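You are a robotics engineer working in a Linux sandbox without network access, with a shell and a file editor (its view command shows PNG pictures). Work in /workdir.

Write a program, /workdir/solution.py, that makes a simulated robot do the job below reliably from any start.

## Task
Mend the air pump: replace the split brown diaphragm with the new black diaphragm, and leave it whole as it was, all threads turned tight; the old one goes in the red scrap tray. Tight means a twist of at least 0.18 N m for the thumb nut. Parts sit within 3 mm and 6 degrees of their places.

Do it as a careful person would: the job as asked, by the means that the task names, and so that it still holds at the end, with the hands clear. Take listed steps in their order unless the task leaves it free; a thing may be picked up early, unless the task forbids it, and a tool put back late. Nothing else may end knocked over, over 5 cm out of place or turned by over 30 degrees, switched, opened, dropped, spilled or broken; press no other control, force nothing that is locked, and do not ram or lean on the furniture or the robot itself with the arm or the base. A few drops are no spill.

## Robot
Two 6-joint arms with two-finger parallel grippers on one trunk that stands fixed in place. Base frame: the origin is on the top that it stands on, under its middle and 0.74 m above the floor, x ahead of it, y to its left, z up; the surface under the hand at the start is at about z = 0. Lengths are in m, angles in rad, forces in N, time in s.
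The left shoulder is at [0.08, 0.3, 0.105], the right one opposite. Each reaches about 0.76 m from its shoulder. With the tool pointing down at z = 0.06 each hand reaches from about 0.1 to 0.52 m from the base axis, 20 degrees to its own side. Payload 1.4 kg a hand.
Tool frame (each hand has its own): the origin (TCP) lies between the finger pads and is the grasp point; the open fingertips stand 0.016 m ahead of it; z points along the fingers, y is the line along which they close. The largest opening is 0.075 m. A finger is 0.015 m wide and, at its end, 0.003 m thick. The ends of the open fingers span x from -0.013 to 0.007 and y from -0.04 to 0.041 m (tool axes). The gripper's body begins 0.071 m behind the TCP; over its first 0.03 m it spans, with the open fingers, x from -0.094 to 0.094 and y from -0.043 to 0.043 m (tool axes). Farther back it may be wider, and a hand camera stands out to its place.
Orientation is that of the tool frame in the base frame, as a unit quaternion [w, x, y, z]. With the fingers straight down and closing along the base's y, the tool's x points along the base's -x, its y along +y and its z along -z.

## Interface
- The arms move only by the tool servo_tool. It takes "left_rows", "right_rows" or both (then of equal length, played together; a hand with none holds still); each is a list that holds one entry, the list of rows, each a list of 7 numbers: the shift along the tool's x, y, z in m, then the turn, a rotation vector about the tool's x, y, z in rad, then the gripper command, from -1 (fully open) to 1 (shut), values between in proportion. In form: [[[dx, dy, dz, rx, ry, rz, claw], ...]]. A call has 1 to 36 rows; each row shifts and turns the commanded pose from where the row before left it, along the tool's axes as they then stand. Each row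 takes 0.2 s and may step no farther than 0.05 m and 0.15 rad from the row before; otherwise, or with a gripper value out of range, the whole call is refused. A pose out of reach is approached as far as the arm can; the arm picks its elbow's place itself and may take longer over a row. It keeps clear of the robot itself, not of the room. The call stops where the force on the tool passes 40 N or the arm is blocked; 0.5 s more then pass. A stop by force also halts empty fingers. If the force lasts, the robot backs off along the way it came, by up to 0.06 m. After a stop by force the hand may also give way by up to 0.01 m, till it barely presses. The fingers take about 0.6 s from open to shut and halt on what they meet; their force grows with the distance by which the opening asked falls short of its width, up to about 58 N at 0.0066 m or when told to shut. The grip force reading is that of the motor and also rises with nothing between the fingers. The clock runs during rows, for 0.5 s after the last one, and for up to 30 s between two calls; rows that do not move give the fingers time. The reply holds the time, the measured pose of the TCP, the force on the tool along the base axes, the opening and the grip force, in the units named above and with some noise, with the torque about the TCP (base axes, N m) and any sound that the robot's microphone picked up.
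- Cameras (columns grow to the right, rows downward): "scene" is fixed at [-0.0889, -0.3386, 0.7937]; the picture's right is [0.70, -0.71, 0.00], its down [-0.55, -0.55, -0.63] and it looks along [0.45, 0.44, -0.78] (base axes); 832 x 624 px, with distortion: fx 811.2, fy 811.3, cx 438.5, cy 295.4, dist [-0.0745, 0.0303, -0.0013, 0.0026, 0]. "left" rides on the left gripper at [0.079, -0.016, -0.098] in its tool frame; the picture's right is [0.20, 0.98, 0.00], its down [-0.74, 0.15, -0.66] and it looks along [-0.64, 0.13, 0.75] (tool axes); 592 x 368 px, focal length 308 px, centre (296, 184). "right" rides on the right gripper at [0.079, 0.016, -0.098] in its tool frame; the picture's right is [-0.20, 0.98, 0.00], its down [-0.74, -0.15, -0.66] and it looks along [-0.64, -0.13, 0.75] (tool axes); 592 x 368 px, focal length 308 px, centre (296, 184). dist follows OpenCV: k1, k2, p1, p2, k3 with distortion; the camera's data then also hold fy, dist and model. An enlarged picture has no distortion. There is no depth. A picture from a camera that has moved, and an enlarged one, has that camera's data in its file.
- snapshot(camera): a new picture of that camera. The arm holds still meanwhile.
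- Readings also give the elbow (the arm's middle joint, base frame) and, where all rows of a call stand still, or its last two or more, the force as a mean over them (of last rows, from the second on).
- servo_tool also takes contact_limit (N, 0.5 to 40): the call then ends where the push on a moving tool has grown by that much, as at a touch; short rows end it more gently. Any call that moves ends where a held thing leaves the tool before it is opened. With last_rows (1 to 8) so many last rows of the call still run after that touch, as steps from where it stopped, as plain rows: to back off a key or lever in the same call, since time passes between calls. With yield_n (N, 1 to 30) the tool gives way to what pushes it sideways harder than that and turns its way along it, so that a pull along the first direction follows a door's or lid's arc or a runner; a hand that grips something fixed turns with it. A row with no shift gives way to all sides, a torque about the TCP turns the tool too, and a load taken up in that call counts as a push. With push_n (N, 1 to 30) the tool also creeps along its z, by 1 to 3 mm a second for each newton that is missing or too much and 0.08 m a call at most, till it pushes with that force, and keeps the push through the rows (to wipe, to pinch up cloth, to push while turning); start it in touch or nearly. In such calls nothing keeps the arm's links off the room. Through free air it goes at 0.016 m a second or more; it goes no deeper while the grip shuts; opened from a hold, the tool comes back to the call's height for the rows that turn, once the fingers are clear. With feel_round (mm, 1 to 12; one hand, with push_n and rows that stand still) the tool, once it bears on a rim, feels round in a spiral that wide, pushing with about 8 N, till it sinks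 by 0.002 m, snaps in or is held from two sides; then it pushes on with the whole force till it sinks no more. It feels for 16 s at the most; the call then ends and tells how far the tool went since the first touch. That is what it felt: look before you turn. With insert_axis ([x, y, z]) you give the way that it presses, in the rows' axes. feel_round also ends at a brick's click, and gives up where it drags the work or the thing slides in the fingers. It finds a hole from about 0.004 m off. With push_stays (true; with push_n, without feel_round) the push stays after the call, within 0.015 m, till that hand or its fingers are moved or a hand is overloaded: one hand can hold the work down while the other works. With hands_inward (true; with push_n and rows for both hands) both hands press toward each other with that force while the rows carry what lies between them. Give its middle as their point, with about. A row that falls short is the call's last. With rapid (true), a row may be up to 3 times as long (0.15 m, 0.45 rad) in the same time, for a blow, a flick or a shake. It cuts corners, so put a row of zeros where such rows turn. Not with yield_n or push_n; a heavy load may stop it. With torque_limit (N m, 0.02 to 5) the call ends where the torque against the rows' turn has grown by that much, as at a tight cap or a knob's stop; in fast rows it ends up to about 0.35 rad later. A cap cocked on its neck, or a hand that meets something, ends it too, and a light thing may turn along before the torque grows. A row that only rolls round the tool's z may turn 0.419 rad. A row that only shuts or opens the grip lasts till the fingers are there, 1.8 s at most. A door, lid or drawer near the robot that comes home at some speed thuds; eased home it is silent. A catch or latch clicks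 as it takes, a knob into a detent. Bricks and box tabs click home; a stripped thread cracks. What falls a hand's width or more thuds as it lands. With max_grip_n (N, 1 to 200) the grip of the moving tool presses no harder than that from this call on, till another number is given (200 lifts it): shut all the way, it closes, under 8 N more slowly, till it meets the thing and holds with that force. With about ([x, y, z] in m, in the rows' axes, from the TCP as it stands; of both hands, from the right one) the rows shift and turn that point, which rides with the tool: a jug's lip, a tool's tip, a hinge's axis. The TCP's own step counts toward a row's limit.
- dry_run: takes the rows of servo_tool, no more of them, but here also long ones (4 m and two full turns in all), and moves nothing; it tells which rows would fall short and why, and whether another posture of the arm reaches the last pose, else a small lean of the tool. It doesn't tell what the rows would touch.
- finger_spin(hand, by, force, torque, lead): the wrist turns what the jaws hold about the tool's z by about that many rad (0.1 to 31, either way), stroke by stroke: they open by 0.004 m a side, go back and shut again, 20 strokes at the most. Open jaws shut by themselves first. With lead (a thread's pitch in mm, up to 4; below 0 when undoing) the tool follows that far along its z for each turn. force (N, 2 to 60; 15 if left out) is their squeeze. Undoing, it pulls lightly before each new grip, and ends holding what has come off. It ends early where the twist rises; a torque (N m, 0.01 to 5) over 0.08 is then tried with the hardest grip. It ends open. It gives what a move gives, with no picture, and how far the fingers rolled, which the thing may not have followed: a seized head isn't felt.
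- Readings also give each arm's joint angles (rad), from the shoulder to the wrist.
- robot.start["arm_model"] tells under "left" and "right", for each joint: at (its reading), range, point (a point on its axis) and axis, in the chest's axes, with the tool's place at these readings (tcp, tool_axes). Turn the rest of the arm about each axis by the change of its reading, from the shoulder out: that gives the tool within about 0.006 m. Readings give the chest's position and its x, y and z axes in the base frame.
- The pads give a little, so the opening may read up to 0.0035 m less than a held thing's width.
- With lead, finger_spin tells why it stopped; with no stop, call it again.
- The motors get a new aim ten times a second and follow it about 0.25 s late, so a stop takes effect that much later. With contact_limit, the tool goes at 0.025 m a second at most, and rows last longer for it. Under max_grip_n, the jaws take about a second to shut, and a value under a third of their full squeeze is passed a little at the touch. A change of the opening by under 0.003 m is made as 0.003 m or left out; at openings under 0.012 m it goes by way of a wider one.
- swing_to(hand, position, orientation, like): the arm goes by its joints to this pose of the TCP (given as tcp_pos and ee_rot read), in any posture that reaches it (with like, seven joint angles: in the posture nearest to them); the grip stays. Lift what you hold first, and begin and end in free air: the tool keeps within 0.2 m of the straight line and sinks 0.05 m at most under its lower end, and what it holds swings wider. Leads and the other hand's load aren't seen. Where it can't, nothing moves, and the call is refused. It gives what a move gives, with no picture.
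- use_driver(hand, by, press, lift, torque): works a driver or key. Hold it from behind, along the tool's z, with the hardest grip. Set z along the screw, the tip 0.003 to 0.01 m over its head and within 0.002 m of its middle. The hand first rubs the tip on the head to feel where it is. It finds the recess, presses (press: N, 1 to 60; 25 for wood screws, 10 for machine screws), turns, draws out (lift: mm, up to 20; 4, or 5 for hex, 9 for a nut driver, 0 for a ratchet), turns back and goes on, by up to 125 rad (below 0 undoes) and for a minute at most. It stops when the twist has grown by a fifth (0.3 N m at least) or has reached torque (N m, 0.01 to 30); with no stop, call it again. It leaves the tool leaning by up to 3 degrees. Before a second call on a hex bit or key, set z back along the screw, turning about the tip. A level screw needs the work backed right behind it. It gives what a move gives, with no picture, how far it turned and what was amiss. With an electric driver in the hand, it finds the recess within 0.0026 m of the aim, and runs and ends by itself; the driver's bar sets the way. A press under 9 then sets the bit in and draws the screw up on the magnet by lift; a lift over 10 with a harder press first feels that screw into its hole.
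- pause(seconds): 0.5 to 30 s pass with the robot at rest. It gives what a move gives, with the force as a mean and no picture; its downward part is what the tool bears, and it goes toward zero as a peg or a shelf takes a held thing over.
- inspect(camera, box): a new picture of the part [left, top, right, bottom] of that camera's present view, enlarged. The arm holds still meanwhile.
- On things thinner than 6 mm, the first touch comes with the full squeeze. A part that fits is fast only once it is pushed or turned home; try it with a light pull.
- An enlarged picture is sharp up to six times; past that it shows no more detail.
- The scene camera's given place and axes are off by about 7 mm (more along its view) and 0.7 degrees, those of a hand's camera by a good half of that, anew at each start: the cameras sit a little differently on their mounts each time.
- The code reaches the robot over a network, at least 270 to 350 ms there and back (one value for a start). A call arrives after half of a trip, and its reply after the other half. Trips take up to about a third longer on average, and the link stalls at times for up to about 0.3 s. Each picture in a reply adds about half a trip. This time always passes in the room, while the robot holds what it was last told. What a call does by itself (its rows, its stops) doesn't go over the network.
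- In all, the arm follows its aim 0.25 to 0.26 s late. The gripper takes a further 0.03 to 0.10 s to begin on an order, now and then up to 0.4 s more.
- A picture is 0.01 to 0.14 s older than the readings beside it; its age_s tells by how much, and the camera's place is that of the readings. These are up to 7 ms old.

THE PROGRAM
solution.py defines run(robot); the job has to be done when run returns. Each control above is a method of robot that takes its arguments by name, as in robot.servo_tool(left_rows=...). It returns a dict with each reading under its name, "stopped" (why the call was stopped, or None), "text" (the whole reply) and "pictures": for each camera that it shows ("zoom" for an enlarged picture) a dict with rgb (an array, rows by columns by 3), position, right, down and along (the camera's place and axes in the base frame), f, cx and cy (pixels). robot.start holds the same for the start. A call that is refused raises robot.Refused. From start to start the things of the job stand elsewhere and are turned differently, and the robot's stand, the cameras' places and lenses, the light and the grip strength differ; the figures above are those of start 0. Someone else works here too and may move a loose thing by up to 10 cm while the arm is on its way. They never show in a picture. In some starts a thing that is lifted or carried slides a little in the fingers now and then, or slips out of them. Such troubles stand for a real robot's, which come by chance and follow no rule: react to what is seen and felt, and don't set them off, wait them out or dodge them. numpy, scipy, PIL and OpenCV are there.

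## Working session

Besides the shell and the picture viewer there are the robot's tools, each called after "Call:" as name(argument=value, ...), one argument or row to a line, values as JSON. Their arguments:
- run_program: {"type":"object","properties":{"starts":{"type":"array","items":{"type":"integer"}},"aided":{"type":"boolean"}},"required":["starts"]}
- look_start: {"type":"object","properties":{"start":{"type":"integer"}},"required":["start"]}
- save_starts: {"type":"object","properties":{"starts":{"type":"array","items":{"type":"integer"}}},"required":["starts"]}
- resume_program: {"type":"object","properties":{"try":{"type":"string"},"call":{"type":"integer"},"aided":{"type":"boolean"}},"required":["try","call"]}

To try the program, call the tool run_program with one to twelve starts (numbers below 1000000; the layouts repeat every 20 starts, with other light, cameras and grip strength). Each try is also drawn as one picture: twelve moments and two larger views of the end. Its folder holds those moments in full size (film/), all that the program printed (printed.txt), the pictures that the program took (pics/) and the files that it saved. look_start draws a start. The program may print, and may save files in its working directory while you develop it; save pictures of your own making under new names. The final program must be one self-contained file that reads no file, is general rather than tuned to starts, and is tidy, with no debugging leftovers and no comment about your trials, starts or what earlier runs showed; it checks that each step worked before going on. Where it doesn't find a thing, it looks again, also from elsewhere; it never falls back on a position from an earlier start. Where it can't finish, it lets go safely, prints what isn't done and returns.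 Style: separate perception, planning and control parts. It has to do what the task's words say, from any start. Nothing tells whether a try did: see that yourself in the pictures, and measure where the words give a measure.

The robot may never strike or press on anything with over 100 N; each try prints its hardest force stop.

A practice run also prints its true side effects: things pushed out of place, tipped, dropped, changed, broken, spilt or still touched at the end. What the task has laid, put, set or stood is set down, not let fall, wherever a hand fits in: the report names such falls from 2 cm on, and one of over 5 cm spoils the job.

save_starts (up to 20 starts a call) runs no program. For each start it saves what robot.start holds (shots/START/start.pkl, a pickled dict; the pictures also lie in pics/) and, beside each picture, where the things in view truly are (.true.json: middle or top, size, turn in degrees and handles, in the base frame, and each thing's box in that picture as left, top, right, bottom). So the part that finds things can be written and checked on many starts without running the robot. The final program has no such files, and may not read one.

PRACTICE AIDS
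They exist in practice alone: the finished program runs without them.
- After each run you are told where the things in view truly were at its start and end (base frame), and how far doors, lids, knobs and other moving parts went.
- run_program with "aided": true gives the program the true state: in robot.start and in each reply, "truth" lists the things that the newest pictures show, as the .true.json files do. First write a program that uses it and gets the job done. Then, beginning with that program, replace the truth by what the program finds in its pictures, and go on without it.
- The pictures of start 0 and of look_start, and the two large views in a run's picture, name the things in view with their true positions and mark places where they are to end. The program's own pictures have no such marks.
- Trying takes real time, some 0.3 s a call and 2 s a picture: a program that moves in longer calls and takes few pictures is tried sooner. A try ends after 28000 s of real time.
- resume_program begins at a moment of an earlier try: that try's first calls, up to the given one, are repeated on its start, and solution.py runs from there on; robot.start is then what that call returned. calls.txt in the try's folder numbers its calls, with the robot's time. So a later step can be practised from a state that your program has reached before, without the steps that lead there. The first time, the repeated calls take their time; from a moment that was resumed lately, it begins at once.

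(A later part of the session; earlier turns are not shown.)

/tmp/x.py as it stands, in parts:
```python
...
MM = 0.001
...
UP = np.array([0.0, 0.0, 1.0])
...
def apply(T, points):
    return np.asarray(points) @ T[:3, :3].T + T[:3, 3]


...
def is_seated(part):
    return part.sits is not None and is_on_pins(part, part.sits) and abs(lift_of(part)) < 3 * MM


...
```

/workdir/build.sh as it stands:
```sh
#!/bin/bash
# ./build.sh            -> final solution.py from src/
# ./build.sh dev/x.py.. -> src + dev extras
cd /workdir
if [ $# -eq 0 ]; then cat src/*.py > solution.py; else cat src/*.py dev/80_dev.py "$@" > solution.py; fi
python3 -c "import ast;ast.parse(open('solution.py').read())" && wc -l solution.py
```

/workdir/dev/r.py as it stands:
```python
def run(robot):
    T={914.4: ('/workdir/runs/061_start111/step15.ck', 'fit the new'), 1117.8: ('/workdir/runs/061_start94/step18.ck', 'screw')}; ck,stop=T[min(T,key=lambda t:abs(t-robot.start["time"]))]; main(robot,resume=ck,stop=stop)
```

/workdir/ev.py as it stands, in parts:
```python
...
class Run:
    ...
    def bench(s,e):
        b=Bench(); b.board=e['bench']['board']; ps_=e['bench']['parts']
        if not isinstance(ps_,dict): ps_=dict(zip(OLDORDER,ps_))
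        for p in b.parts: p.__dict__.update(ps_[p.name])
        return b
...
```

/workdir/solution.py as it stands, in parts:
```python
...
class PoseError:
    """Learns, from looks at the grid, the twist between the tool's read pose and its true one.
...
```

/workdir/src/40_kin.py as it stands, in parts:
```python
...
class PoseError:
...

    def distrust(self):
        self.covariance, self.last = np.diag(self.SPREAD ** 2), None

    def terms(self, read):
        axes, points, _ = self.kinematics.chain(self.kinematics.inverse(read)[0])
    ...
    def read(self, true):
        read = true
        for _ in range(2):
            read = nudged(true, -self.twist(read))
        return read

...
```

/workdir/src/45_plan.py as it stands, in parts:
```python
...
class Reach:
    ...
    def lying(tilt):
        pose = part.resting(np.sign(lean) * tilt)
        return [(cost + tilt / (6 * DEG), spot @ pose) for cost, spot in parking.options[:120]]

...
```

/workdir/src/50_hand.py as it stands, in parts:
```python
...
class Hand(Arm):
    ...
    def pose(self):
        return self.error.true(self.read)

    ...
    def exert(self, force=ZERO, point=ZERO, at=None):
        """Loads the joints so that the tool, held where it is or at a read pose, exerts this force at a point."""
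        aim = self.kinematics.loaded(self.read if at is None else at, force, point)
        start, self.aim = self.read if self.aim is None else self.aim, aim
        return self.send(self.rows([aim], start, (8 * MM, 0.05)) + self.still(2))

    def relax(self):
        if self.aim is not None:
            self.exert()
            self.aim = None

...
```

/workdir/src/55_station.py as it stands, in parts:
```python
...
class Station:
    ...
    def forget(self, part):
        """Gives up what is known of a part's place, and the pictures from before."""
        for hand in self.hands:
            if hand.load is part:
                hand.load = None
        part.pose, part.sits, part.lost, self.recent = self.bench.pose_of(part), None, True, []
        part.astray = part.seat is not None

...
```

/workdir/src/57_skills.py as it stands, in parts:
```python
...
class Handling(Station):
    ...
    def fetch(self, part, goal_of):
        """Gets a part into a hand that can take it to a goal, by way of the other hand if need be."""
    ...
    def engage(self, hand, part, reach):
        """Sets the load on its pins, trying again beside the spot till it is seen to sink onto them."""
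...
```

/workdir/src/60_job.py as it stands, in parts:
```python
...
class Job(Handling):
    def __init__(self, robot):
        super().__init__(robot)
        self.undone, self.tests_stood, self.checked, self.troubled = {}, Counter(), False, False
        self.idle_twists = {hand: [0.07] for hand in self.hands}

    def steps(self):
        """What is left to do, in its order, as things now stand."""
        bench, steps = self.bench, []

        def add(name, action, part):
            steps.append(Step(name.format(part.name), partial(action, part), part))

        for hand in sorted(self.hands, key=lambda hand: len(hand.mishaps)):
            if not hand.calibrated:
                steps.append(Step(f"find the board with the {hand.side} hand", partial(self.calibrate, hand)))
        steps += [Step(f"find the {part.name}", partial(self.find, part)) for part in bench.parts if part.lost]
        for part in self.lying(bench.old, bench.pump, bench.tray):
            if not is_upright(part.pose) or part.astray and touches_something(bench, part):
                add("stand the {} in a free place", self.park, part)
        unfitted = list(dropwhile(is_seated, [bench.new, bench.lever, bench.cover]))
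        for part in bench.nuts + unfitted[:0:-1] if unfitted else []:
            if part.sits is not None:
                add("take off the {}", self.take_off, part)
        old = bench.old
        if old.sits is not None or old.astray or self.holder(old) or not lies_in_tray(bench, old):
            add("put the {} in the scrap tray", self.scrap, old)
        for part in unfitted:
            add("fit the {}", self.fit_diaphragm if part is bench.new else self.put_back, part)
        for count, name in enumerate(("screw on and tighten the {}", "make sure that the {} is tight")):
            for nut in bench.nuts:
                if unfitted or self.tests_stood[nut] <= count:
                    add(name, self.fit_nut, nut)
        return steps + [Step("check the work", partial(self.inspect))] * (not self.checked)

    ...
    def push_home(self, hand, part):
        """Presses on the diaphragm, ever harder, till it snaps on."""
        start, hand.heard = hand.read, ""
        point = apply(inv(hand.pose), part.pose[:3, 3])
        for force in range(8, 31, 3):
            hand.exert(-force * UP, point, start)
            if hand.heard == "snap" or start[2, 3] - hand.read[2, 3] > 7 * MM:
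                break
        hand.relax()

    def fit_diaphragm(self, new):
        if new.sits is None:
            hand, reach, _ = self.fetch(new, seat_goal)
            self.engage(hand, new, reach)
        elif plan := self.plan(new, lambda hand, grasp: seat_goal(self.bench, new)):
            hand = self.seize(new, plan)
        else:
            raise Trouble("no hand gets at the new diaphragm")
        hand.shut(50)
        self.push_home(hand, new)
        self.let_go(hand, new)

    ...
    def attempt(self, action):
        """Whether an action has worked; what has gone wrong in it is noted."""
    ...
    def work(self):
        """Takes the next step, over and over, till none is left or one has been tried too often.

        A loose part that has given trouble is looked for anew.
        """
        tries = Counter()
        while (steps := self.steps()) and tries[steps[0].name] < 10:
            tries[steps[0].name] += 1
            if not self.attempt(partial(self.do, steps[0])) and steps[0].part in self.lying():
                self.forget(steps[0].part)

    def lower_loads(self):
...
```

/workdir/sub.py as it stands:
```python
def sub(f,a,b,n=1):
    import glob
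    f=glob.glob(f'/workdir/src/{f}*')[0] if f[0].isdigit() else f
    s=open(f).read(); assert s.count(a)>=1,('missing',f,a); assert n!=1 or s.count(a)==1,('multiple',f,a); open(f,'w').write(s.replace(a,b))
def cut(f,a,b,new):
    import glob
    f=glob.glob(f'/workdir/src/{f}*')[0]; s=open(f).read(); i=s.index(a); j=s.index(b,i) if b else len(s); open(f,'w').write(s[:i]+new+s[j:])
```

```bash
cd /workdir && cat dev/80_dev.py dev/full.py && cat hs.py && cat all.sh && cat res.sh
```

```text
# ---------------------------------------------------------------- dev only
import copyreg, pickle, time, os, sys, traceback
np.set_printoptions(precision=2, suppress=True, linewidth=200)
SC=np.array([1e3,1e3,1e3,57.3,57.3,57.3])
def pad(): _print('.'+' '*2500+'.')
def ypr(T): return np.round(Rotation.from_matrix(T[:3,:3]@np.diag([-1.,1,-1])).as_euler('ZYX',degrees=True),1)
def ps(T): return f"({T[0,3]*1e3:.1f},{T[1,3]*1e3:.1f},{T[2,3]*1e3:.1f}) y{yaw_of(T)/DEG:.1f} t{tilt_of(T)/DEG:.1f}"
class G: n=0; k=0; stop=999; depth=0; truth=None; t0=time.time(); out=open('trace.txt','w'); last=None; reg=True; time=0
def say(*a): _print(f"{G.n:4d} {'  '*G.depth}"+' '.join(str(x) for x in a),file=G.out,flush=True)
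def extra(r): return [l[:260] for l in r['text'].split('\n') if not l.startswith(('left_','right_','time','chest','left joints','right joints'))]
class Counting:
    def __init__(s,robot): s.__dict__.update(robot=robot,start=robot.start,Refused=robot.Refused)
    def __getattr__(s,k):
        f=getattr(s.robot,k)
        def g(*a,**kw):
            G.n+=1; r=f(*a,**kw); G.last=r; G.time=r.get('time',G.time)
            if k=='servo_tool':
                side='left' if 'left_rows' in kw else 'right'; x=extra(r)
                say(f"> {side[0]} {len(kw[side+'_rows'][0])}r",*[f'{a}={b}' for a,b in kw.items() if 'rows' not in a],np.round(np.array(r[side+'_tcp_pos'])*1e3,1),'F',np.array(r[side+'_ft_force']),'Mz',r[side+'_wrist_torque'][2],'gap',round(r[side+'_finger_gap']*1e3,1),r['stopped'] or '',x or '')
            elif k=='dry_run': say('> dry',r['text'][:110])
            if r.get('truth'): G.truth=r['truth']
            return r
        return g
def desc(x):
    if isinstance(x,Part): return x.name
    if isinstance(x,Hand): return x.side
    if isinstance(x,np.ndarray) and x.shape==(4,4): return ps(x)
    if isinstance(x,np.ndarray) and x.shape==(3,): return str(np.round(x*1e3))
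    if isinstance(x,Sighting): return f"L{x.likeness:.2f} S{x.support:.2f} n{x.found:.0f} v{x.shown:.2f} {'' if x.good else 'BAD '}{ps(x.pose)}"
    if isinstance(x,(bool,float,int,str,type(None),np.floating,np.bool_)): return str(x)[:8]
    if isinstance(x,Reach): return f'reach c{x.cost:.1f} {ps(x.pose)} tool{ypr(x.tool)}'
    if isinstance(x,Transfer): return f'transfer {x.arm.side} c{x.cost:.1f} {desc(x.pick)}'
    if isinstance(x,Strokes): return f'strokes {x.arm.side} c{x.cost:.1f} {x.low/DEG:.0f}..{x.high/DEG:.0f} lean{np.arccos(-x.grasp[2,2])/DEG:.0f}'
    if isinstance(x,Hold): return f'hold {x.arm.side} {x.spot*1e3} {ypr(x.tool)}'
    return ''
def trace(owner,name,enter=True):
    f=globals()[name] if owner is None else getattr(owner,name)
    def g(*a,**k):
        args=' '.join(d for d in map(desc,a) if d); t=time.process_time()
        if enter: say(name,args)
        G.depth+=1
        try: r=f(*a,**k)
        finally: G.depth-=1
        if not enter or desc(r) not in('','None'): say('=' if enter else name,'' if enter else args,'->',desc(r),f'[{time.process_time()-t:.1f}s]' if time.process_time()-t>1 else '')
        return r
    globals().__setitem__(name,g) if owner is None else setattr(owner,name,g)
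RAW={n:globals()[n] for n in 'search leads sight_again sight_seated sight_held sight_stud fit_mount register find_board intruder'.split()}
for n in 'examine approach pick set_down slide_out park fetch line_up engage let_go unscrew lift_nut twist look_inside hold_down pull_off push_home start_nut make_safe feel_height'.split():
    trace(next(c for c in (Station,Handling,Job) if n in c.__dict__),n)
trace(Handling,'plan',False); trace(Handling,'reach_for',False); trace(Job,'fits_both',False)
def tag(v): v.n=G.n; return v
def vmeta(v): return dict(n=v.n,f=v.f,centre=v.centre,given=v.given,pose=v.pose,grey=v.grey,mount=v.mount,covered=cv2.imencode('.png',v.covered)[1])
def snap(bench): return dict(board=bench.board,parts={p.name:dict(pose=p.pose,sits=p.sits,seat=p.seat,lost=p.lost,astray=p.astray) for p in bench.parts})
def record(kind,views,part,bench,**more):
    with open('events.pkl','ab') as f: pickle.dump(dict(kind=kind,views=[vmeta(v) for v in views],part=part.name,bench=bench and snap(bench),truth=G.truth,n=G.n,**more),f)
_picture,_look,_close=Hand.picture,Hand.look,Hand.close_up
def register(view,board): G.reg=RAW['register'](view,board); return G.reg
def find_board(view): r=RAW['find_board'](view); say('find_board',G.reg,desc(r)); return r
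def look(h,board):
    before=h.pose; v=_look(h,board); say('look',h.side,'' if G.reg else 'UNREG',np.round(v.tool[:3,3]*1e3,1),ypr(v.tool),'innov',np.round(difference(before,v.tool)*SC,1),*(['load',np.round(difference(h.load.seat,inv(G.bench.pump.pose)@h.load.pose)*SC,1)[:3]] if h.load else [])); return v
def sight_again(views,part,bench):
    record('confirm',views,part,bench); x=RAW['sight_again'](views,part,bench); y=x or Sighting(Likeness(views,part,bench),part.pose)
    say('confirm',part.name,desc(y),'d',np.round(difference(part.pose,y.pose)*SC,1)[[0,1,5]]); return x
def search(views,part,bench): record('search',views,part,bench); return RAW['search'](views,part,bench)
def leads(view,part,bench):
    record('leads',[view],part,bench); t=time.process_time(); r=RAW['leads'](view,part,bench); say('leads',part.name,'@',view.n,[(round(float(s),2),*np.round(p*1e3).astype(int).tolist()) for s,p in r],f'[{time.process_time()-t:.1f}s]'); return r
def sight_seated(views,part,bench):
    record('seated',views,part,bench); r=RAW['sight_seated'](views,part,bench)
    say('seated',part.name,*([f"L{r.likeness:.2f} S{r.support:.2f} n{r.found:.0f}",np.round(difference(part.seat,inv(bench.pump.pose)@r.pose)*SC,1)] if r else ['NONE']))
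    return r
def sight_held(views,part,tool,grasp,gap,slipped):
    if not slipped: record('held',views,part,None,tool=tool,grasp=grasp,gap=gap)
    r=RAW['sight_held'](views,part,tool,grasp,gap,slipped); d=np.round(difference(np.eye(4),inv(tool)@r.pose)*SC,1)[[0,1,2,4]]; t=f"L{r.likeness:.2f} S{r.support:.2f} n{r.found:.0f}{'' if r.good else ' BAD'} {d}"
    if slipped: say('held',part.name,f'gap{gap*1e3:.1f}',np.round(grasp[:3,3]*1e3,1),G.steady,'| slip',t)
    G.steady=t; return r
def sight_stud(views,nut,bench):
    record('stud',views,nut,bench); r=RAW['sight_stud'](views,nut,bench); say('stud',r[:3,3]*1e3,'same' if r is nut.seat else ''); return r
def fit_mount(views,given): r=RAW['fit_mount'](views,given); say('mount',r[0][:3,3]*1e3,given[:3,3]*1e3,round(r[1],2)); return r
for n in 'search plan_strokes pump_stays_down'.split(): trace(None,n,False)
Hand.picture,Hand.look,Hand.close_up=(lambda h: tag(_picture(h))),look,(lambda h,v,p: tag(_close(h,v,p)))
class P(pickle.Pickler):
    def persistent_id(s,o):
        if isinstance(o,type) and globals().get(o.__name__) is o and o.__module__==P.__module__: return o.__name__
        if isinstance(o,Kind): return next(k for k,v in globals().items() if v is o)
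        if isinstance(o,Counting): return 'ROBOT'
    def reducer_override(s,o):
        if type(o).__module__==P.__module__ and not isinstance(o,type) and hasattr(o,'__dict__'):
            d=dict(o.__dict__)
            if isinstance(o,View): d={k:v for k,v in d.items() if k not in('tones','gradients')}; d['matches']={}
            if isinstance(o,Hand): d['reply']={a:b for a,b in o.reply.items() if a!='pictures'}
            if isinstance(o,Job): d['tests_stood']=list(o.tests_stood.items()); d['idle_twists']=list(o.idle_twists.values()); d['recent']=o.recent if any(p.lost for p in o.bench.parts) else []
            return copyreg._reconstructor,(type(o),object,None),d
        return NotImplemented
class Stop(Exception): pass
_attempt=Job.attempt
def attempt(job,action):
    if isinstance(action,partial) and action.func.__name__=='do':
        if (G.stop in action.args[0].name if isinstance(G.stop,str) else G.k>=G.stop): raise Stop
        P(open(f'step{G.k}.ck','wb')).dump((G.n,job)); say('=== STEP',G.k,action.args[0].name,f'| real {time.time()-G.t0:.0f}s cpu {time.process_time():.0f}s sim {G.time:.0f}s'); G.k+=1
    return _attempt(job,action)
Job.attempt=attempt
def main(robot,resume=None,stop=999,hook=None):
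    robot=globals()['ROBOT']=Counting(robot); G.stop=stop
    try:
        if resume:
            G.n,job=load(resume); G.k=int(resume.split('step')[1][:-3]); job.tests_stood=Counter(dict(job.tests_stood)); job.idle_twists=dict(zip(job.hands,job.idle_twists))
        else: job=Job(robot)
        G.bench=job.bench
        if hook: hook(job)
        try: job.work()
        except Stop: pass
        undone=[s.name for s in job.steps()]
        job.finish(); say('=== END','DONE' if not undone else 'UNDONE '+undone[0],f'real {time.time()-G.t0:.0f}s cpu {time.process_time():.0f}s sim {G.time:.0f}s')
    except Exception: say('CRASH',traceback.format_exc()); _print('CRASH')

_print=print
def print(*a,**k):
    if 'file' not in k and a and str(a[0]).startswith('Trouble'): say('!!!',*a)
    else: _print(*a,**k)
def load(path):
    class U(pickle.Unpickler):
        def persistent_load(s,n): return globals()[n]
    return U(open(path,'rb')).load()
def run(robot): main(robot)
# offline kinematic harness: python3 hs.py [-v] layouts...   (vision stubbed, belief == truth)
import os; os.environ['OMP_NUM_THREADS']='1'
import glob,pickle,json,sys,time,traceback,types
exec(''.join(open(f).read() for f in sorted(glob.glob('/workdir/src/*.py'))))
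np.set_printoptions(precision=2,suppress=True,linewidth=200)
V='-v' in sys.argv
def things(s):
    d={}
    for k in (s%20+40,s%20+20,s):
      for c in('left','right','scene'):
        for t in json.load(open(f'/workdir/shots/{k}/pics/000_{c}.true.json'))['things']: d[t['name']]=t
    return d
def ypr(T): return np.round(Rotation.from_matrix(T[:3,:3]@np.diag([-1.,1,-1])).as_euler('ZYX',degrees=True)).astype(int)
def ps(T): return f"({T[0,3]*1e3:.0f},{T[1,3]*1e3:.0f},{T[2,3]*1e3:.0f})y{yaw_of(T)/DEG:.0f}t{tilt_of(T)/DEG:.0f}"
class Sim:
    class Refused(Exception): pass
    def __init__(s,start):
        s.start=start; s.state={k:v for k,v in start.items() if k!='pictures'}; s.n=0; s.log=[]; s.job=None; s.near=9; s.pulling=False
    def note(s,*a):
        s.log.append(' '.join(map(str,a)))
        if V: _print(s.n,*a)
    def dry_run(s,**k): return dict(text='ok')
    def servo_tool(s,**k):
        s.n+=1; side='left' if 'left_rows' in k else 'right'; h=s.job.hands[side=='right']; rows=k[side+'_rows'][0]
        T=h.read if h.aim is None else None; text=''
        if 'rapid' not in k: assert all(norm(r[:3])<=.05 and norm(r[3:6])<=.15 for r in rows)
        if h.aim is None:
            for r in rows:
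                T=T@frame(rot(r[3:6]),r[:3]); room=h.kinematics.inverse(T)[1]
                if room<-.09: s.note('!short',side,ps(T),round(room,2)); break
            x,y,z,w=Rotation.from_matrix(T[:3,:3]).as_quat(); s.state[side+'_ee_rot']=[w,x,y,z]; s.state[side+'_tcp_pos']=list(T[:3,3])
        elif h.aim[2,3]>h.read[2,3]+3*MM: text='heard: pop'; s.state[side+'_tcp_pos']=list(h.read[:3,3]+UP*3*MM)
        else: text='heard: snap'
        g=rows[-1][6]; gap=.0375*(1-g)
        if g==1:
            b=s.job.bench
            for p in b.parts[2:]:
                if p is h.load or not p.lost and norm(apply(inv(h.pose)@b.pose_of(p),p.kind.pinch)[1:]-[0,.009])<.016 and abs(apply(inv(h.pose)@b.pose_of(p),p.kind.pinch)[0])<(.07 if p.period else .015) and not(p.sits is not None and b.pump.closed and p in(b.lever,b.old,b.new)): gap=p.kind.width
            if not b.cover.lost and b.cover.sits is None and (h.load is b.cover or norm(apply(inv(h.pose)@b.cover.pose,COVER.pinch)[1:]-[0,.02])<.025 and abs(apply(inv(h.pose)@b.cover.pose,COVER.pinch)[0])<.07) and gap==0: gap=.036
        s.state[side+'_finger_gap']=gap; s.state[side+'_wrist_torque']=[0,0,.5 if h.aim is not None else 0]
        return dict(s.state,stopped=None,text=text)
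def fakeview(h):
    v=types.SimpleNamespace(tool=h.pose,pose=h.pose@h.mount); v.eye=v.pose[:3,3]
    if h.load: h.load.pose=h.pose@h.grasp
    h.robot.n+=1; return v
Hand.look=lambda h,b:fakeview(h); Hand.close_up=lambda h,v,p:v; Hand.picture=fakeview
def _cal(s,h):
    s.use(h); s.travel(h,survey_poses(h)[0],.02); h.calibrated=True
Station.calibrate=_cal
class Sighting:
    def __init__(s,judge,guess,*a): s.pose=guess; s.good=True; s.score=1; s.found=50
def search(views,part,bench): return Sighting(None,part.pose)
sight_again=search
def leads(view,part,bench): return [(1,apply(part.pose,part.kind.pinch))]
def sight_seated(views,part,bench): return Sighting(None,bench.pump.pose@part.sits)
def sight_held(views,part,tool,*a): return Sighting(None,tool)
def sight_stud(views,nut,bench): return nut.seat
def pump_stays_down(*a): return True
def intruder(*a): return None
class Likeness:
    def __init__(s,views,*a): s.views=views
    def __call__(s,pose): return 1,np.ones(1)
def _unscrew(s,nut):
    nut.sits=raised(nut.seat,THREAD)
    for hand,plan in islice(s.strokes(nut,False),1):
        s.robot.note('strokes',hand.side,round((plan.high-plan.low)/DEG),'lean',round(np.arccos(-plan.grasp[2,2])/DEG))
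        s.grip(hand,nut,30); hand.turn(s.bench.pose_of(nut)[:3,3],plan.high-plan.low); s.lift_nut(hand,nut)
Job.unscrew=_unscrew
def _fit(s,nut):
    if nut.sits is None: s.start_nut(nut)
    for hand,plan in islice(s.strokes(nut,True),1):
        s.grip(hand,nut,30); hand.turn(s.bench.pose_of(nut)[:3,3],plan.low-plan.high); hand.open(.041); hand.move(raised(hand.pose,.025)); nut.sits=nut.seat; s.tests_stood[nut]+=1
Job.fit_nut=_fit; Handling.feel_height=lambda *a:None
def wrapm(cls,name,before=None,after=None):
    f=getattr(cls,name)
    def g(s,*a,**k):
        if before: before(s,*a)
        r=f(s,*a,**k)
        if after: after(s,*a)
        return r
    setattr(cls,name,g)
wrapm(Handling,'pick',lambda s,p,plan:s.robot.note('pick',p.name,plan.arm.side[0],ps(plan.pick.pose),ypr(plan.pick.tool)))
def settle(s,p):
    if p.kind is COVER and p.pose is not None and 30*DEG<tilt_of(p.pose)<115*DEG and abs(tilt_of(p.pose)-np.pi/2)>.1:
        c=apply(p.pose,COVER.pinch); r=roll_of(p.pose[2]); p.pose=flat(*c[:2],.009,yaw_of(p.pose))@p.resting(r*DEG); p.pose=flat(*(c-apply(p.pose,COVER.pinch))[:2])@p.pose
    if not p.period and p.pose is not None and not is_upright(p.pose):
        t=tilt_of(p.pose); yaw=np.arctan2(p.pose[1,2],p.pose[0,2]); lv=s.bench.levels(p.pose[None,:3,3],p)[0]
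        p.pose=flat(*p.pose[:2,3],lv,yaw)@p.resting(DEG*((0 if t<29*DEG else 46 if t<70*DEG else 90 if t<110*DEG else 180) if p.kind is NUT else (0 if t<55*DEG else 131 if t>105*DEG else 90)))
wrapm(Handling,'set_down',lambda s,h,r,rise:s.robot.note('down',h.load.name,ps(r.pose),ypr(r.tool)))
wrapm(Station,'forget',settle)
wrapm(Handling,'engage',lambda s,h,p,r:s.robot.note('engage',p.name,h.side[0],ypr(r.tool)))
wrapm(Job,'hold_down',lambda s,h:s.robot.note('hold',h.arm.side[0],h.spot*1e3,ypr(h.tool)))
wrapm(Job,'do',lambda s,step:V and _print('==',step.name))
_print=print
def print(*a,**k):
    SIM.note('!',*a)
def world(s):
    global SIM
    d=things(s); SIM=sim=Sim(pickle.load(open(f'/workdir/shots/{s}/start.pkl','rb'))); job=sim.job=Job(sim)
    b=d['grey project board']; bench=job.bench; bench.board=flat(*b['centre'][:2],0,b['yaw']*DEG); c=d['air pump chassis']; bench.pump.pose=flat(*c['centre'][:2],.009,c['yaw']*DEG)
    t=d.get('red scrap tray'); bench.tray.pose=flat(*t['centre'][:2],.009,t['yaw']*DEG) if t else bench.board@flat(.215,-.06,.009)
    n=d.get('new black diaphragm')
    if n:
        tl=n['tilt']*DEG; bench.new.pose=flat(*n['centre'][:2],.009 if tl==0 else 0,{5:np.pi,6:np.pi,13:-176*DEG,11:-167*DEG}.get(s%20,n['yaw']*DEG))@bench.new.resting(tl)
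    else: bench.new.pose=bench.board@flat(-.2,-.08,.009)
    for p in bench.parts: p.lost=False
    return sim,job
def play(s,prepare=None):
    sim,job=world(s); t=time.time()
    if prepare: prepare(job)
    job.work(); undone=job.steps(); job.finish(); bad=[l for l in sim.log if l[0]=='!']
    _print(s,'FAIL '+undone[0].name if undone else 'ok',f'{time.time()-t:.0f}s picks',sum(l.startswith('pick') for l in sim.log),f'{len(bad)} {bad[:2]}' if bad else '',flush=True)
    return sim,job
if sys.argv[0].endswith('hs.py'):
    for s in [int(a) for a in sys.argv[1:] if a!='-v']: play(s)
#!/bin/bash
cd /workdir; (python3 hs.py 0 1 2 3 4 5 6 7 8 9 > /tmp/a.txt 2>&1 &  python3 hs.py 10 11 12 13 14 15 16 17 18 19 > /tmp/b.txt 2>&1; wait); cat /tmp/a.txt /tmp/b.txt | cut -c1-220
#!/bin/bash
# res.sh RUN_startS STEP [stop] : build a dev solution resuming at that checkpoint; prints the call number
cd /workdir; d=$(ls -d /workdir/runs/${1}* | tail -1)
echo "def run(robot): main(robot,resume='$d/step$2.ck',stop=${3:-99})" > dev/r.py; ./build.sh dev/r.py $4
echo $(basename $d) call $(grep "=== STEP $2 " $d/trace.txt | head -1 | awk '{print $1}')
```

```bash
cd /workdir && grep -ho 'heard:[^]]*' runs/072*/trace.txt runs/060*/trace.txt 2>/dev/null | cut -c1-90 | sort | uniq -c | sort -rn | head -20; for r in 135 138 136; do echo "== $r"; awk '/push_home/{f=1} f{print; n++} n>16{exit}' runs/072_start$r/trace.txt | cut -c1-170; done
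```

```text
     23 heard: pop'
     21 heard: snap'
      1 heard: thud', 'stopped in row 32 (left hand): the held thing left the tool; the commanded 
      1 heard: thud', 'stopped in row 12 (left hand): the held thing left the tool; the commanded 
      1 heard: pop', 'stops so far: 1'
== 135
 444 push_home left new diaphragm
 445   > l 5r [282.8  28.   51.2] F [0.1 0.3 6.2] Mz 0.0 gap 26.8  
 446   > l 4r [283.2  27.7  52. ] F [ 0.9 -0.4  4.1] Mz 0.0 gap 26.8  
 446 let_go left new diaphragm
 447   > l 1r [282.5  28.6  51. ] F [-0.6  1.4  1.2] Mz 0.0 gap 44.0  
 448   > l 3r [282.6  30.7  73.7] F [-2.7  3.8 -1.9] Mz 0.03 gap 44.0  
 449   > l 1r [283.2  27.6  81.8] F [ 3.6 -5.6  0.7] Mz 0.05 gap 44.0  
 450   look left  [276.5  41.7  78.6] [-108.7    0.9   -0.8] innov [-1.2 -1.1 -0.4  0.1 -0.1 -0. ]
 451   confirm pump L0.92 S0.54 n556 v0.50 (273.7,31.0,9.0) y-108.7 t0.0 d [-0.4 -0.4 -0.1]
 451   seated new diaphragm L0.94 S0.52 n276 [ 0.3  0.   0.1  0.4 -1.3  0. ]
 451 === STEP 11 fit the lever | real 1189s cpu 136s sim 917s
 451 fetch lever
 452     > dry every row is in reach
 452   plan lever -> transfer left c0.2 reach c0.2 (201.5,164.3,9.0) y-90.2 t0.0 tool[-90.2   0.    0. ] 
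 452   pick lever transfer left c0.2 reach c0.2 (201.5,164.3,9.0) y-90.2 t0.0 tool[-90.2   0.    0. ]
 452     approach left lever (201.4,149.3,27.0) y89.8 t180.0
 453       > l 1r [282.9  27.2  82.5] F [ 0.4 -0.4  0.4] Mz 0.01 gap 33.9  
== 138
 407 push_home left new diaphragm
 408   > l 5r [369.1 131.2  48.2] F [ 0.2 -0.1  7.9] Mz -0.02 gap 26.6  
 409   > l 4r [369.7 131.6  49.1] F [ 1.1 -0.5  2.8] Mz 0.03 gap 26.6  
 409 let_go left new diaphragm
 410   > l 1r [369.5 131.3  49.1] F [0.2 0.4 1.4] Mz 0.01 gap 43.5  
 411   > l 3r [368.5 132.7  71.8] F [ 2.1 -0.6 -0.6] Mz 0.0 gap 43.5  
 412   > l 1r [369.8 130.6  79.5] F [-1.8  1.  -1.9] Mz 0.0 gap 43.5  
 413   look left  [363.3 136.6  79.2] [-138.1    0.5    0. ] innov [ 0.5  1.4 -0.  -0.1 -0.1  0.3]
 414   confirm pump L0.92 S0.56 n645 v0.55 (363.0,125.1,9.0) y-93.3 t0.0 d [-0.1 -0.  -0.1]
 414   seated new diaphragm L0.99 S0.53 n277 [-0.2 -0.4  0.8  1.5  2.6  0. ]
 414 === STEP 11 fit the lever | real 1022s cpu 88s sim 765s
 414 fetch lever
 415     > dry every row is in reach
 415   plan lever -> transfer left c0.7 reach c0.2 (254.4,85.0,9.0) y-90.9 t0.0 tool[-90.9   0.    0. ] 
 415   pick lever transfer left c0.7 reach c0.2 (254.4,85.0,9.0) y-90.9 t0.0 tool[-90.9   0.    0. ]
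 415     approach left lever (254.1,70.0,27.0) y89.1 t180.0
 416       > l 1r [369.7 131.   80.5] F [-0.7  0.6 -1.1] Mz -0.02 gap 33.6  
== 136
 426 push_home left new diaphragm
 427   > l 5r [308.7  62.4  49.2] F [-0.7  0.6  6.1] Mz 0.01 gap 26.2  
 428   > l 3r [309.   62.9  48.8] F [-0.8  0.2  8.5] Mz 0.0 gap 26.2  
 429   > l 3r [308.6  62.5  48.9] F [ 0.6  0.4 12.5] Mz -0.03 gap 26.2  
 430   > l 3r [308.6  63.   47.8] F [-1.2  0.6 14.4] Mz 0.02 gap 26.2  
 431   > l 3r [308.7  63.2  47.5] F [-0.7 -0.3 17.5] Mz -0.03 gap 26.2  
 432   > l 3r [308.6  63.2  47.3] F [-0.3 -0.2 20.2] Mz 0.02 gap 26.2  
 433   > l 3r [307.6  63.2  46.2] F [-0.2  0.3 22.9] Mz 0.03 gap 26.2  
 434   > l 3r [307.1  64.3  44.9] F [-1.5  0.  24.4] Mz 0.04 gap 26.2  
 435   > l 10r [308.1  61.7  49.1] F [0.3 0.3 0.5] Mz -0.06 gap 26.2  
 435 let_go left new diaphragm
 436   > l 1r [305.6  65.1  49.3] F [-0.5  0.3  4. ] Mz 0.02 gap 44.2  ['heard: snap']
 437   > l 3r [307.2  64.   71. ] F [-0.7  2.  -1.6] Mz -0.03 gap 44.2  
 438   > l 1r [306.3  65.7  80.4] F [-1.1  1.5 -2.2] Mz -0.02 gap 44.2  
 439   look left  [300.9  71.   79.3] [41.1 -0.9  0.9] innov [ 0.1 -0.3 -0.1 -0.1 -0.  -0. ]
 440   confirm pump L0.96 S0.58 n560 v0.32 (293.0,59.1,9.0) y-138.8 t0.0 d [ 0.4  0.3 -0.1]
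 440   seated new diaphragm L0.98 S0.55 n289 [-0.1 -0.1  0.1 -0.2  0.4  0. ]
```

```bash
cd /workdir && cat > /tmp/ed2.py <<'EOF'
import sys; sys.path.insert(0,'/workdir')
from sub import *
sub('60_job','''        self.undone, self.tests_stood, self.checked, self.troubled = {}, Counter(), False, False
        self.idle_twists = {hand: [0.07] for hand in self.hands}
''','''        self.undone, self.tests_stood, self.checked, self.troubled = {}, Counter(), False, False
        self.idle_twists, self.pushes = {hand: [0.07] for hand in self.hands}, 0

    def is_fitted(self, part):
        """The new diaphragm must also have been heard to snap on, or have stood the full push three times."""
        return is_seated(part) and (part is not self.bench.new or self.hands[0].heard == "snap" or self.pushes > 2)
''')
sub('60_job','dropwhile(is_seated, ','dropwhile(self.is_fitted, ')
sub('60_job','''        start, hand.heard = hand.read, ""
        point = apply(inv(hand.pose), part.pose[:3, 3])
        for force in range(8, 31, 3):
            hand.exert(-force * UP, point, start)
            if hand.heard == "snap" or start[2, 3] - hand.read[2, 3] > 7 * MM:
                break
        hand.relax()
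''','''        start, point = hand.read, apply(inv(hand.pose), part.pose[:3, 3])
        for force in range(8, 36, 3):
            if hand.exert(-force * UP, point, start) or hand.heard == "snap":
                break
        hand.relax()
        self.pushes += 1
''')
sub('60_job','''            hand, reach, _ = self.fetch(new, seat_goal)
            self.engage(hand, new, reach)
''','''            hand, reach, _ = self.fetch(new, seat_goal)
            hand.heard, hand.partner.heard, self.pushes = "", "", 0
            self.engage(hand, new, reach)
''')
sub('60_job','''        A loose part that has given trouble is looked for anew.
        """
        tries = Counter()
        while (steps := self.steps()) and tries[steps[0].name] < 10:
            tries[steps[0].name] += 1
            if not self.attempt(partial(self.do, steps[0])) and steps[0].part in self.lying():
                self.forget(steps[0].part)
''','''        A loose part that has given trouble is looked for anew; if the trouble lasts, the arms are measured anew.
        """
        tries = Counter()
        while (steps := self.steps()) and tries[steps[0].name] < 12:
            step = steps[0]
            tries[step.name] += 1
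            if self.attempt(partial(self.do, step)):
                continue
            if step.part in self.lying():
                self.forget(step.part)
            if step.part and tries[step.name] % 4 == 0:
                for hand in self.hands:
                    hand.distrust()
''')
EOF
python3 /tmp/ed2.py; cat src/45_plan.py
```

```text
# ======================================================================================
# Planning: where the hands look from, take the parts and put them
# ======================================================================================

PLAY = 16 * MM  # how much wider than a part the fingers open
HEADINGS = np.arange(24) * 15 * DEG
STANDS = (0, 0), (0.06, 0), (0.13, 0), (0, 0.1), (0, -0.1), (0.06, 0.15), (0.06, -0.15)
SIGHT = np.dstack([*np.mgrid[-0.8:0.8:7j, -0.55:0.25:5j], np.ones((7, 5))]).reshape(-1, 3)


def rest_pose(arm, board):
    """Drawn in, and swung outward as long as that keeps the hand near the board."""
    poses = [flat(*arm.base, azimuth * DEG * np.sign(arm.base[1])) @ pointing_down([0.22, 0, 0.175], 0, 22 * DEG)
             for azimuth in (45, 30, 15, 0)]
    return next((pose for pose in poses if board is not None and abs((inv(board) @ pose)[0, 3]) < 0.52), poses[-1])


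def survey_poses(arm):
    """Poses from which the hand's camera looks over the top before the robot, to one side and the other."""
    return [flat(*arm.base, -azimuth * DEG * np.sign(arm.base[1])) @ pointing_down([0.25, 0, 0.13], 0)
            for azimuth in (30, 0, 55, 15, 75)]


def outlook(arm, tool, board):
    """The share of the hand's picture that the board fills."""
    camera = inv(board) @ tool @ arm.mount
    rays = SIGHT @ camera[:3, :3].T
    ground = camera[:3, 3] + rays * camera[2, 3] / np.maximum(-rays[:, 2:], 1e-3)
    return (np.abs(ground[:, :2]) < BOARD_HALF).all(1).mean()


def mishaps_near(arm, tool):
    return sum(np.exp(-np.sum((difference(tool, pose) / np.repeat([0.1, 0.6], 3)) ** 2)) for pose in arm.mishaps)


def awkwardness(arm, tool, board):
    """Grows as the hand leans, as it sees less of the grid, and near poses at which things have gone wrong."""
    lean = np.arccos(np.clip(-tool[2, 2], -1, 1))
    return lean / (20 * DEG) + 3 * max(0, 0.7 - outlook(arm, tool, board)) + mishaps_near(arm, tool)


def cramp(room):
    """Grows as a joint nears its end."""
    return 8 * max(0, 0.15 - room)


def in_sight(arm, body, tool, points):
    """The share of the points that the hand's camera has well within its picture, past the fingers and their load."""
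    eye = arm.mount[:3, 3]
    rays = apply(inv(tool), points) - eye
    x, y, z = (rays @ arm.mount[:3, :3]).T
    return ((np.abs(x) < 0.85 * z) & (np.abs(y) < 0.55 * z) & (hits(eye, rays, body.shapes[1:]) > 1)).mean()


def beside(arm, body, tool, points, obstacles):
    """The pose near this one from which the hand's camera sees most of the points."""
    shifts = product((-0.05, 0, 0.05, 0.1), (-0.12, -0.085, 0.085, 0.12))
    tools = [lifted(arm, body, tool @ flat(*shift), CRUISE) for shift in shifts]
    tools = [pose for pose in tools if pose is not None and headroom(body, pose, obstacles) > 5 * MM]
    return max(tools, default=tool,
               key=lambda pose: in_sight(arm, body, pose, points) - 2 * norm(difference(pose, tool)[:3]))


def vantages(arm, body, point, board, obstacles, back):
    """The best pose from which the hand's camera sees a point, and the best one that looks from another side."""
    options, patch = [], point + Cylinder.spokes(HEADINGS[::6]) * 0.015
    shapes = [shape for obstacle in obstacles for shape in obstacle.shapes]
    for heading, (farther, aside) in product(HEADINGS, STANDS):
        tool = pointing_down(point - rot(UP * heading) @ [back + farther, aside, 0], heading)
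        tool = lifted(arm, body, tool, CRUISE + 0.01) if 0.13 < norm((tool[:3, 3] - arm.base)[:2]) < 0.6 else None
        if tool is not None and in_sight(arm, body, tool, patch) == 1:
            eye = (tool @ arm.mount)[:3, 3]
            hidden = (hits(eye, patch - eye, shapes) < 1).mean()
            options.append((awkwardness(arm, tool, board) + 12 * np.hypot(farther, aside) + 2 * hidden, tool))
    tools, sides = [], []
    for _, tool in sorted(options, key=lambda option: option[0]):
        side = unit(((tool @ arm.mount)[:3, 3] - point)[:2])
        if len(tools) < 2 and all(side @ other < 0.5 for other in sides) and headroom(body, tool, obstacles) > 10 * MM:
            tools, sides = tools + [tool], sides + [side]
    return tools


def grasp_of(pinch, lean, heading=0.0):
    """A part's pose in the frame of a tool that pinches it at a point without the fingertips passing its underside."""
    beyond = 7 * MM
    if abs(lean) < 60 * DEG:
        beyond = min(beyond, (pinch[2] - 2 * MM - 4 * MM * abs(np.sin(lean))) / np.cos(lean))
    return inv(pointing_down(pinch, heading, lean) @ flat(z=beyond - FINGERTIP))


def is_upright(pose):
    return tilt_of(pose) < 10 * DEG


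def roll_of(up):
    """The degrees, in right angles, by which a long part is rolled about its length if this way in it points up."""
    return 90 * round(np.arctan2(up[1], up[2]) / (90 * DEG))


def grasps_of(part, pose, pinch):
    if not is_upright(pose) and not part.period:
        leans = tilt_of(pose) + np.array([-50, -43, -35, -30, -20, -8, 0, 12, 25, 30, 35, 41, 48]) * DEG
        return [flat(yaw=roll * DEG) @ grasp_of(pinch, sign * lean) for sign in (1, -1) for lean in leans
                for roll in ((0, -25, 25) if lean > 155 * DEG else (0,))]
    leans, lying = (0, 6, -6, 12, -12, 19, -19, 27, -27) + (-34, 36, 45) * (pinch != part.kind.pinch), np.eye(4)
    if roll := roll_of(pose[2]):
        lying = part.resting(roll * DEG)
        pinch = apply(lying, part.kind.pinch) * [0, 1, 2] + [pinch[0], 0, -3 * MM]
    return [grasp_of(pinch, lean * DEG, heading) @ lying for lean in leans
            for heading in ((0, np.pi) if part.period else (0,))]


def spins(part, pose):
    """The poses that are as good as this one; a tilted round part is taken with the fingers closing level."""
    if part.period:
        return [pose]
    level = np.arctan2(pose[2, 1], pose[2, 0])
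    return [pose @ flat(yaw=yaw) for yaw in (HEADINGS if abs(pose[2, 2]) > 0.985 else (level, level + np.pi))]


@dataclass
class Goal:
    """Poses of a part, with costs, and how far above them it comes straight down; `suits` may rule some out."""
    options: list
    rise: float = 0.025
    suits: object = None


@dataclass
class Reach:
    """A hand's pose at a part's pose."""
    cost: float
    pose: np.ndarray
    tool: np.ndarray


def choose(arm, part, grasp, goal, board, obstacles, slack=0.0):
    """The best of a goal's poses that the hand can come down to with this grasp, or to within `slack` above it."""
    body, best = gripper(arm.side, int(min(part.kind.width + PLAY, OPEN) / MM)), None
    reaches = [Reach(cost, pose, pose @ inv(grasp)) for cost, pose in goal.options]
    reaches = [reach for reach in reaches if reach.tool[2, 2] < -0.2 and norm(reach.tool[:3, 3] - arm.base) < 0.62]
    for reach in reaches:
        reach.cost += awkwardness(arm, reach.tool, board)
    for reach in sorted(reaches, key=lambda reach: reach.cost):
        if best and reach.cost > best.cost:
            break
        room = arm.room(raised(reach.tool, goal.rise))
        room = min(room, arm.room(reach.tool)) if room > 0 else room
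        reach.cost += cramp(room)
        if room > 0 and (not best or reach.cost < best.cost):
            heights = slack, goal.rise / 2, goal.rise
            clear = all(headroom(body, raised(reach.tool, dz), obstacles) > 0 for dz in heights)
            if clear and (not goal.suits or goal.suits(reach.pose)):
                best = reach
    return best


def pick_rise(part):
    return 0.03 if part.sits is None else max(0.03, part.kind.rise)


def any_spin(part, pose, rise=0.04):
    return Goal([(0, spun) for spun in spins(part, pose)], rise)


def seat_goal(bench, part):
    return any_spin(part, bench.pump.pose @ part.seat, part.kind.rise)


def tray_goal(bench, part):
    spots = [(np.hypot(x, y) / 20, bench.tray.pose @ flat(x * MM, y * MM, 7 * MM))
             for x, y in product((-12, 0, 12), repeat=2)]
    return Goal([(cost, pose) for cost, spot in spots for pose in spins(part, spot)], 0.03)


def parking_cost(bench, part, pose, things):
    """How badly a place suits a part that is to wait there; infinite if it is off the board or close to something."""
    footprint = apply(pose, part.kind.footprint)
    gap = things.query(footprint[:, :2])[0].min()
    rim = (BOARD_HALF - np.abs(apply(inv(bench.board), footprint)[:, :2])).min()
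    if gap < 0.02 or rim < 0.005:
        return np.inf
    apart = norm(pose[:2, 3] - bench.pump.pose[:2, 3])
    return 60 * max(0, 0.05 - gap) + 30 * max(0, 0.03 - rim) + 15 * max(0, 0.15 - apart) + apart


def parking_goal(bench, part, users):
    """Free places on the board that these arms reach well; the strip that both reach is left for handing over."""
    things, options = cKDTree(edge_points(bench.others(part))[:, :2]), []
    spots = apply(bench.board, list(product(np.linspace(-0.27, 0.27, 19), np.linspace(-0.11, 0.11, 9), [BOARD_TOP])))
    for spot in spots[bench.levels(spots, part) < BOARD_TOP + 1 * MM]:
        spans = [norm(spot - arm.base) for arm in users]
        if max(spans) < 0.52 and min(spans) > 0.16:
            extra = 12 * max(0, max(spans) - 0.3) + 8 * max(0, 0.14 - abs(spot[1]))
            poses = [flat(*spot, yaw) for yaw in HEADINGS[::2] + yaw_of(bench.board)]
            costs = [parking_cost(bench, part, pose, things) for pose in (poses[:6] if part.period else poses[:1])]
            options += [(costs[k % len(costs)] + extra, pose) for k, pose in enumerate(poses)]
    return Goal(sorted((option for option in options if option[0] < np.inf), key=lambda option: option[0])[:240])


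def relay_goal(bench, part, arms, onward, obstacles):
    """Parking places that both arms reach, and from which one of them can bring a part onward to a goal."""
    grasps = [(arm, grasp) for arm in arms for grasp in grasps_of(part, np.eye(4), part.kind.pinch)
              if choose(arm, part, grasp, onward, bench.board, obstacles)]

    def can_be_taken(pose):
        return any(choose(arm, part, grasp, any_spin(part, pose), bench.board, obstacles) for arm, grasp in grasps)

    return replace(parking_goal(bench, part, arms), suits=can_be_taken)


def rolling_goal(parking, part, grasp):
    """Parking places; a long part that is held from its side or underside is rolled till it tips onto its next face."""
    tilts = {0: [0], 90: [38], -90: [-38]}.get(roll_of(-grasp[2]), [112, -112])
    poses = [raised(part.resting(tilt * DEG), PLAY / 2) for tilt in tilts]
    return Goal([(cost, spot @ pose) for cost, spot in parking.options for pose in poses]) if any(tilts) else parking


def righting_goal(parking, part, arm, grasp, board, obstacles):
    """Parking places, with a round part turned so far upright that it settles on its base.

    If the hand cannot lean that far with this grasp, the part is laid where it can be taken square to its axis.
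    """
    def can_be_taken(pose):
        grasps = (grasp_of(part.kind.pinch, side * (tilt_of(pose) - LEANS[-side])) for side in LEANS)
        return any(choose(arm, part, square, any_spin(part, pose), board, obstacles) for square in grasps)

    def lying(tilt):
        pose = part.resting(np.sign(lean) * tilt)
        return [(cost + tilt / (6 * DEG), spot @ pose) for cost, spot in parking.options[:120]]

    lean = np.arctan2(grasp[2, 0], -grasp[2, 2])
    tilts = np.unique(np.maximum(abs(lean) - LEANS[1 if lean > 0 else -1] * np.array([1, 0.87, 0.7, 0.4, 0]), 0))
    if tilts[0] > part.kind.tipping:
        return Goal(lying(max(tilts[0], part.kind.fallen)), suits=can_be_taken)
    return Goal([option for tilt in tilts[tilts <= part.kind.tipping] for option in lying(tilt)])


@dataclass
class Transfer:
    cost: float
    arm: Arm
    grasp: np.ndarray
    pick: Reach


def plan_transfers(arms, part, pinch, goal_for, bench, obstacles, current):
    """The hands and grasps that serve for taking a part and bringing it to its goal, the best first."""
    poses, transfers = spins(part, bench.pose_of(part)), []
    places = {arm: Goal([(0.4 * (arm is not current), pose) for pose in poses], pick_rise(part)) for arm in arms}
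    picks = [(arm, grasp, choose(arm, part, grasp, places[arm], bench.board, obstacles))
             for arm in arms for grasp in grasps_of(part, poses[0], pinch)]
    for arm, grasp, pick in sorted((entry for entry in picks if entry[2]), key=lambda entry: entry[2].cost):
        while transfers and transfers[0].cost < pick.cost:
            yield transfers.pop(0)
        if place := choose(arm, part, grasp, goal_for(arm, grasp), bench.board, obstacles):
            insort(transfers, Transfer(pick.cost + place.cost, arm, grasp, pick), key=lambda plan: plan.cost)
    yield from transfers
```

```bash
cd /workdir && cat > /tmp/ed3.py <<'EOF'
import sys; sys.path.insert(0,'/workdir')
from sub import *
sub('40_kin','''    def distrust(self):
        self.covariance, self.last = np.diag(self.SPREAD ** 2), None

''','')
sub('60_job','''                for hand in self.hands:
                    hand.distrust()
''','''                for hand in self.hands:
                    if not hand.load:
                        hand.error, hand.calibrated = PoseError(hand.kinematics), False
''')
EOF
python3 /tmp/ed3.py; ./build.sh; python3 lint.py; awk 'length>120' solution.py; time ./all.sh
```

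```text
2753 solution.py
unused globals []
unused attrs []
unknown attrs []
lines 2753 over 120: 0
0 ok 37s picks 7 
1 ok 37s picks 7 
2 ok 36s picks 7 
3 ok 36s picks 7 
4 ok 36s picks 7 
5 ok 40s picks 8 
6 ok 43s picks 8 
7 ok 36s picks 7 
8 ok 34s picks 7 
9 ok 45s picks 8 
10 ok 36s picks 7 
11 ok 47s picks 9 
12 ok 30s picks 7 
13 ok 50s picks 9 
14 ok 35s picks 7 
15 ok 37s picks 7 
16 ok 37s picks 7 
17 ok 34s picks 7 
18 ok 34s picks 7 
19 ok 33s picks 7 
real	6m20.963s
user	12m24.686s
sys	0m0.326s
```

```bash
cd /workdir && cat t161.py; cat t160.py; cat st.sh; cat tr.sh; cat tws.sh; cat mres.py
```

```text
import glob,re,numpy as np
for d in sorted(glob.glob('runs/0[567]*_start*')):
    try: t=open(d+'/trace.txt').read().splitlines()
    except: continue
    if int(d.split('/')[1][:3]) not in (55,56,60,61,72): continue
    i=0
    while i<len(t):
        l=t[i]; m=re.search(r'fits_both hold (\w+) \[(.*?)\] \[(.*?)\] transfer.*tool\[(.*?)\] -> True',l); i+=1
        if m:
            s=m[1][0]; pts=[]; pl=[]; started=False; mz=0
            for k in t[i:i+140]:
                if 'max_grip_n=45' in k: started=True; continue
                if '!!!' in k or 'STEP' in k: break
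                q=re.match(r'\s*\d+\s+> (\w) +(\d+)r.*?\[(.*?)\] F \[(.*?)\] Mz (\S+)',k)
                if q and not started and q[1]!=s: mz=max(mz,abs(float(q[5])))
                if q and started:
                    if q[1]==s and q[2]=='1': break
                    (pts if q[1]==s else pl).append(np.r_[np.array(q[3].split(),float),np.array(q[4].split(),float),int(q[2])])
            f=lambda x: np.array(x.split(),float).round().astype(int).tolist()
            if pts:
                p=np.array(pts); pl=np.array(pl)
                print(d[5:].replace('_start',':'),s,f(m[2]),f(m[3]),f(m[4])[:2],'n',len(p),'d',(p[-1,:3]-p[0,:3]).round().astype(int).tolist(),'F',round(p[:,5].max()),round(pl[:,5].min()),'rows',int(p[0,6]),'mz',mz)
            else: print(d[5:].replace('_start',':'),s,f(m[2]),f(m[3]),f(m[4])[:2],'--- mz',mz)
import glob,re,numpy as np
rows=[]
for d in sorted(glob.glob('runs/0[567]*_start*')):
    try: t=open(d+'/trace.txt').read().splitlines()
    except: continue
    if int(d.split('/')[1][:3]) not in (55,56,60,61,72): continue
    prev=''; seen={'left':0,'right':0}
    for l in t:
        m=re.match(r'\s*(\d+)\s+look (\w+)\s+\[(.*?)\]\s+\[(.*?)\] innov \[(.*?)\]',l)
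        if m:
            iv=np.array(m[5].split(),float); seen[m[2]]+=1
            if np.abs(iv[:2]).max()>7: print(d[5:],m[1],m[2],seen[m[2]],np.array(m[3].split(),float).round(),np.array(m[4].split(),float).round(),iv,prev[:30])
        elif re.match(r'\s*\d+\s+(hold_down|approach|examine|set_down|line_up|look_inside|=== STEP)',l): prev=' '.join(l.split()[1:])
#!/bin/bash
# st.sh RUN : trouble summary of all starts in a run (S=1: with steps)
for d in /workdir/runs/${1}*; do echo "## $(basename $d) $(grep -c '=== STEP' $d/trace.txt) steps"; 
awk -v S=$S '/=== STEP/{st=$0; sub(/ \|.*/,"",st); sub(/=== STEP /,"#",st); if(S)print st} /!!!|CRASH|=== END|Error|Refused/{ s=st; sub(/^ *[0-9]+ +/,"",s); if(/=== END/||S)print; else print $0" <"s">" }' $d/trace.txt | sed 's/  */ /g; s/!!! Trouble: //; s/ the / /g' | cut -c1-${W:-150} | head -${N:-14}; done
#!/bin/bash
# tr.sh run-prefix [from-call [to-call]] : trace without servo lines unless V=1
d=$(ls -d /workdir/runs/${1}* | tail -1); echo $d
awk -v a=${2:-0} -v b=${3:-99999} '($1+0>=a && $1+0<=b) || $1!~/^[0-9]/' $d/trace.txt | { if [ -z "$V" ]; then grep -v '^ *[0-9]* *> '; else cat; fi; } | { if [ -z "$L" ]; then grep -v '^ *[0-9]* *look [lr][a-z]*  '; else cat; fi; } | sed 's/\([^ ]\)  */\1 /g; s/\[ /[/g; s/ \]/]/g' | cut -c1-${W:-170}
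#!/bin/bash
# tws.sh RUN_startS a b : compact stroke log (lift, pump yaw, stop, twist)
d=$(ls -d /workdir/runs/${1}* | tail -1)
awk -v a=${2:-0} -v b=${3:-99999} '($1+0>=a && $1+0<=b)' $d/trace.txt | python3 -c "
import sys,re
out=[];yaw=0
for l in sys.stdin:
    l=re.sub(r' +',' ',l).replace('[ ','[')
    if '=== STEP' in l: out.append('\n'+l.split('|')[0].strip()+':')
    elif 'confirm pump' in l: yaw=re.search(r' y(-?[\d.]+)',l).group(1)
    elif 'seated thumb' in l and 'NONE' not in l: z=l.split('[')[1].split()[2]
    elif 'torque_limit' in l: out.append(f\"{z}{'S' if 'torque' in l.split('gap')[1] or 'twist' in l.split('gap')[1] else ''}\")
    elif ' twist ' in l and '>' not in l: out.append(f'[z{z} y{yaw}'); t=1
    elif '= ->' in l and out and out[-1].startswith('[z'): out[-1]+=' T'+l.split('->')[1].strip()+']'
    elif '!!!' in l: out.append(l.strip())
print(' '.join(out))"
# python3 mres.py RUN_startS:STEP:stop ... : one dev solution that resumes any of these (told apart by the robot's time)
import sys,re,subprocess
T={}
for a in sys.argv[1:]:
    if a.endswith('.py'): continue
    d,k,stop=a.split(':'); p=f'/workdir/runs/{d}'
    n=int(next(l for l in open(p+'/trace.txt') if f'=== STEP {k} ' in l).split()[0])
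    l=next(l for l in open(p+'/calls.txt') if re.match(rf'\s*{n}\b',l)); t=float(re.findall(r'([\d.]+) ?s',l)[0])
    T[t]=(f'{p}/step{k}.ck',int(stop) if stop.isdigit() else stop); print(d,'call',n,t)
open('/workdir/dev/r.py','w').write(f'def run(robot):\n    T={T!r}; ck,stop=T[min(T,key=lambda t:abs(t-robot.start["time"]))]; main(robot,resume=ck,stop=stop)\n')
subprocess.run(['./build.sh','dev/r.py']+[a for a in sys.argv[1:] if a.endswith('.py')])
```

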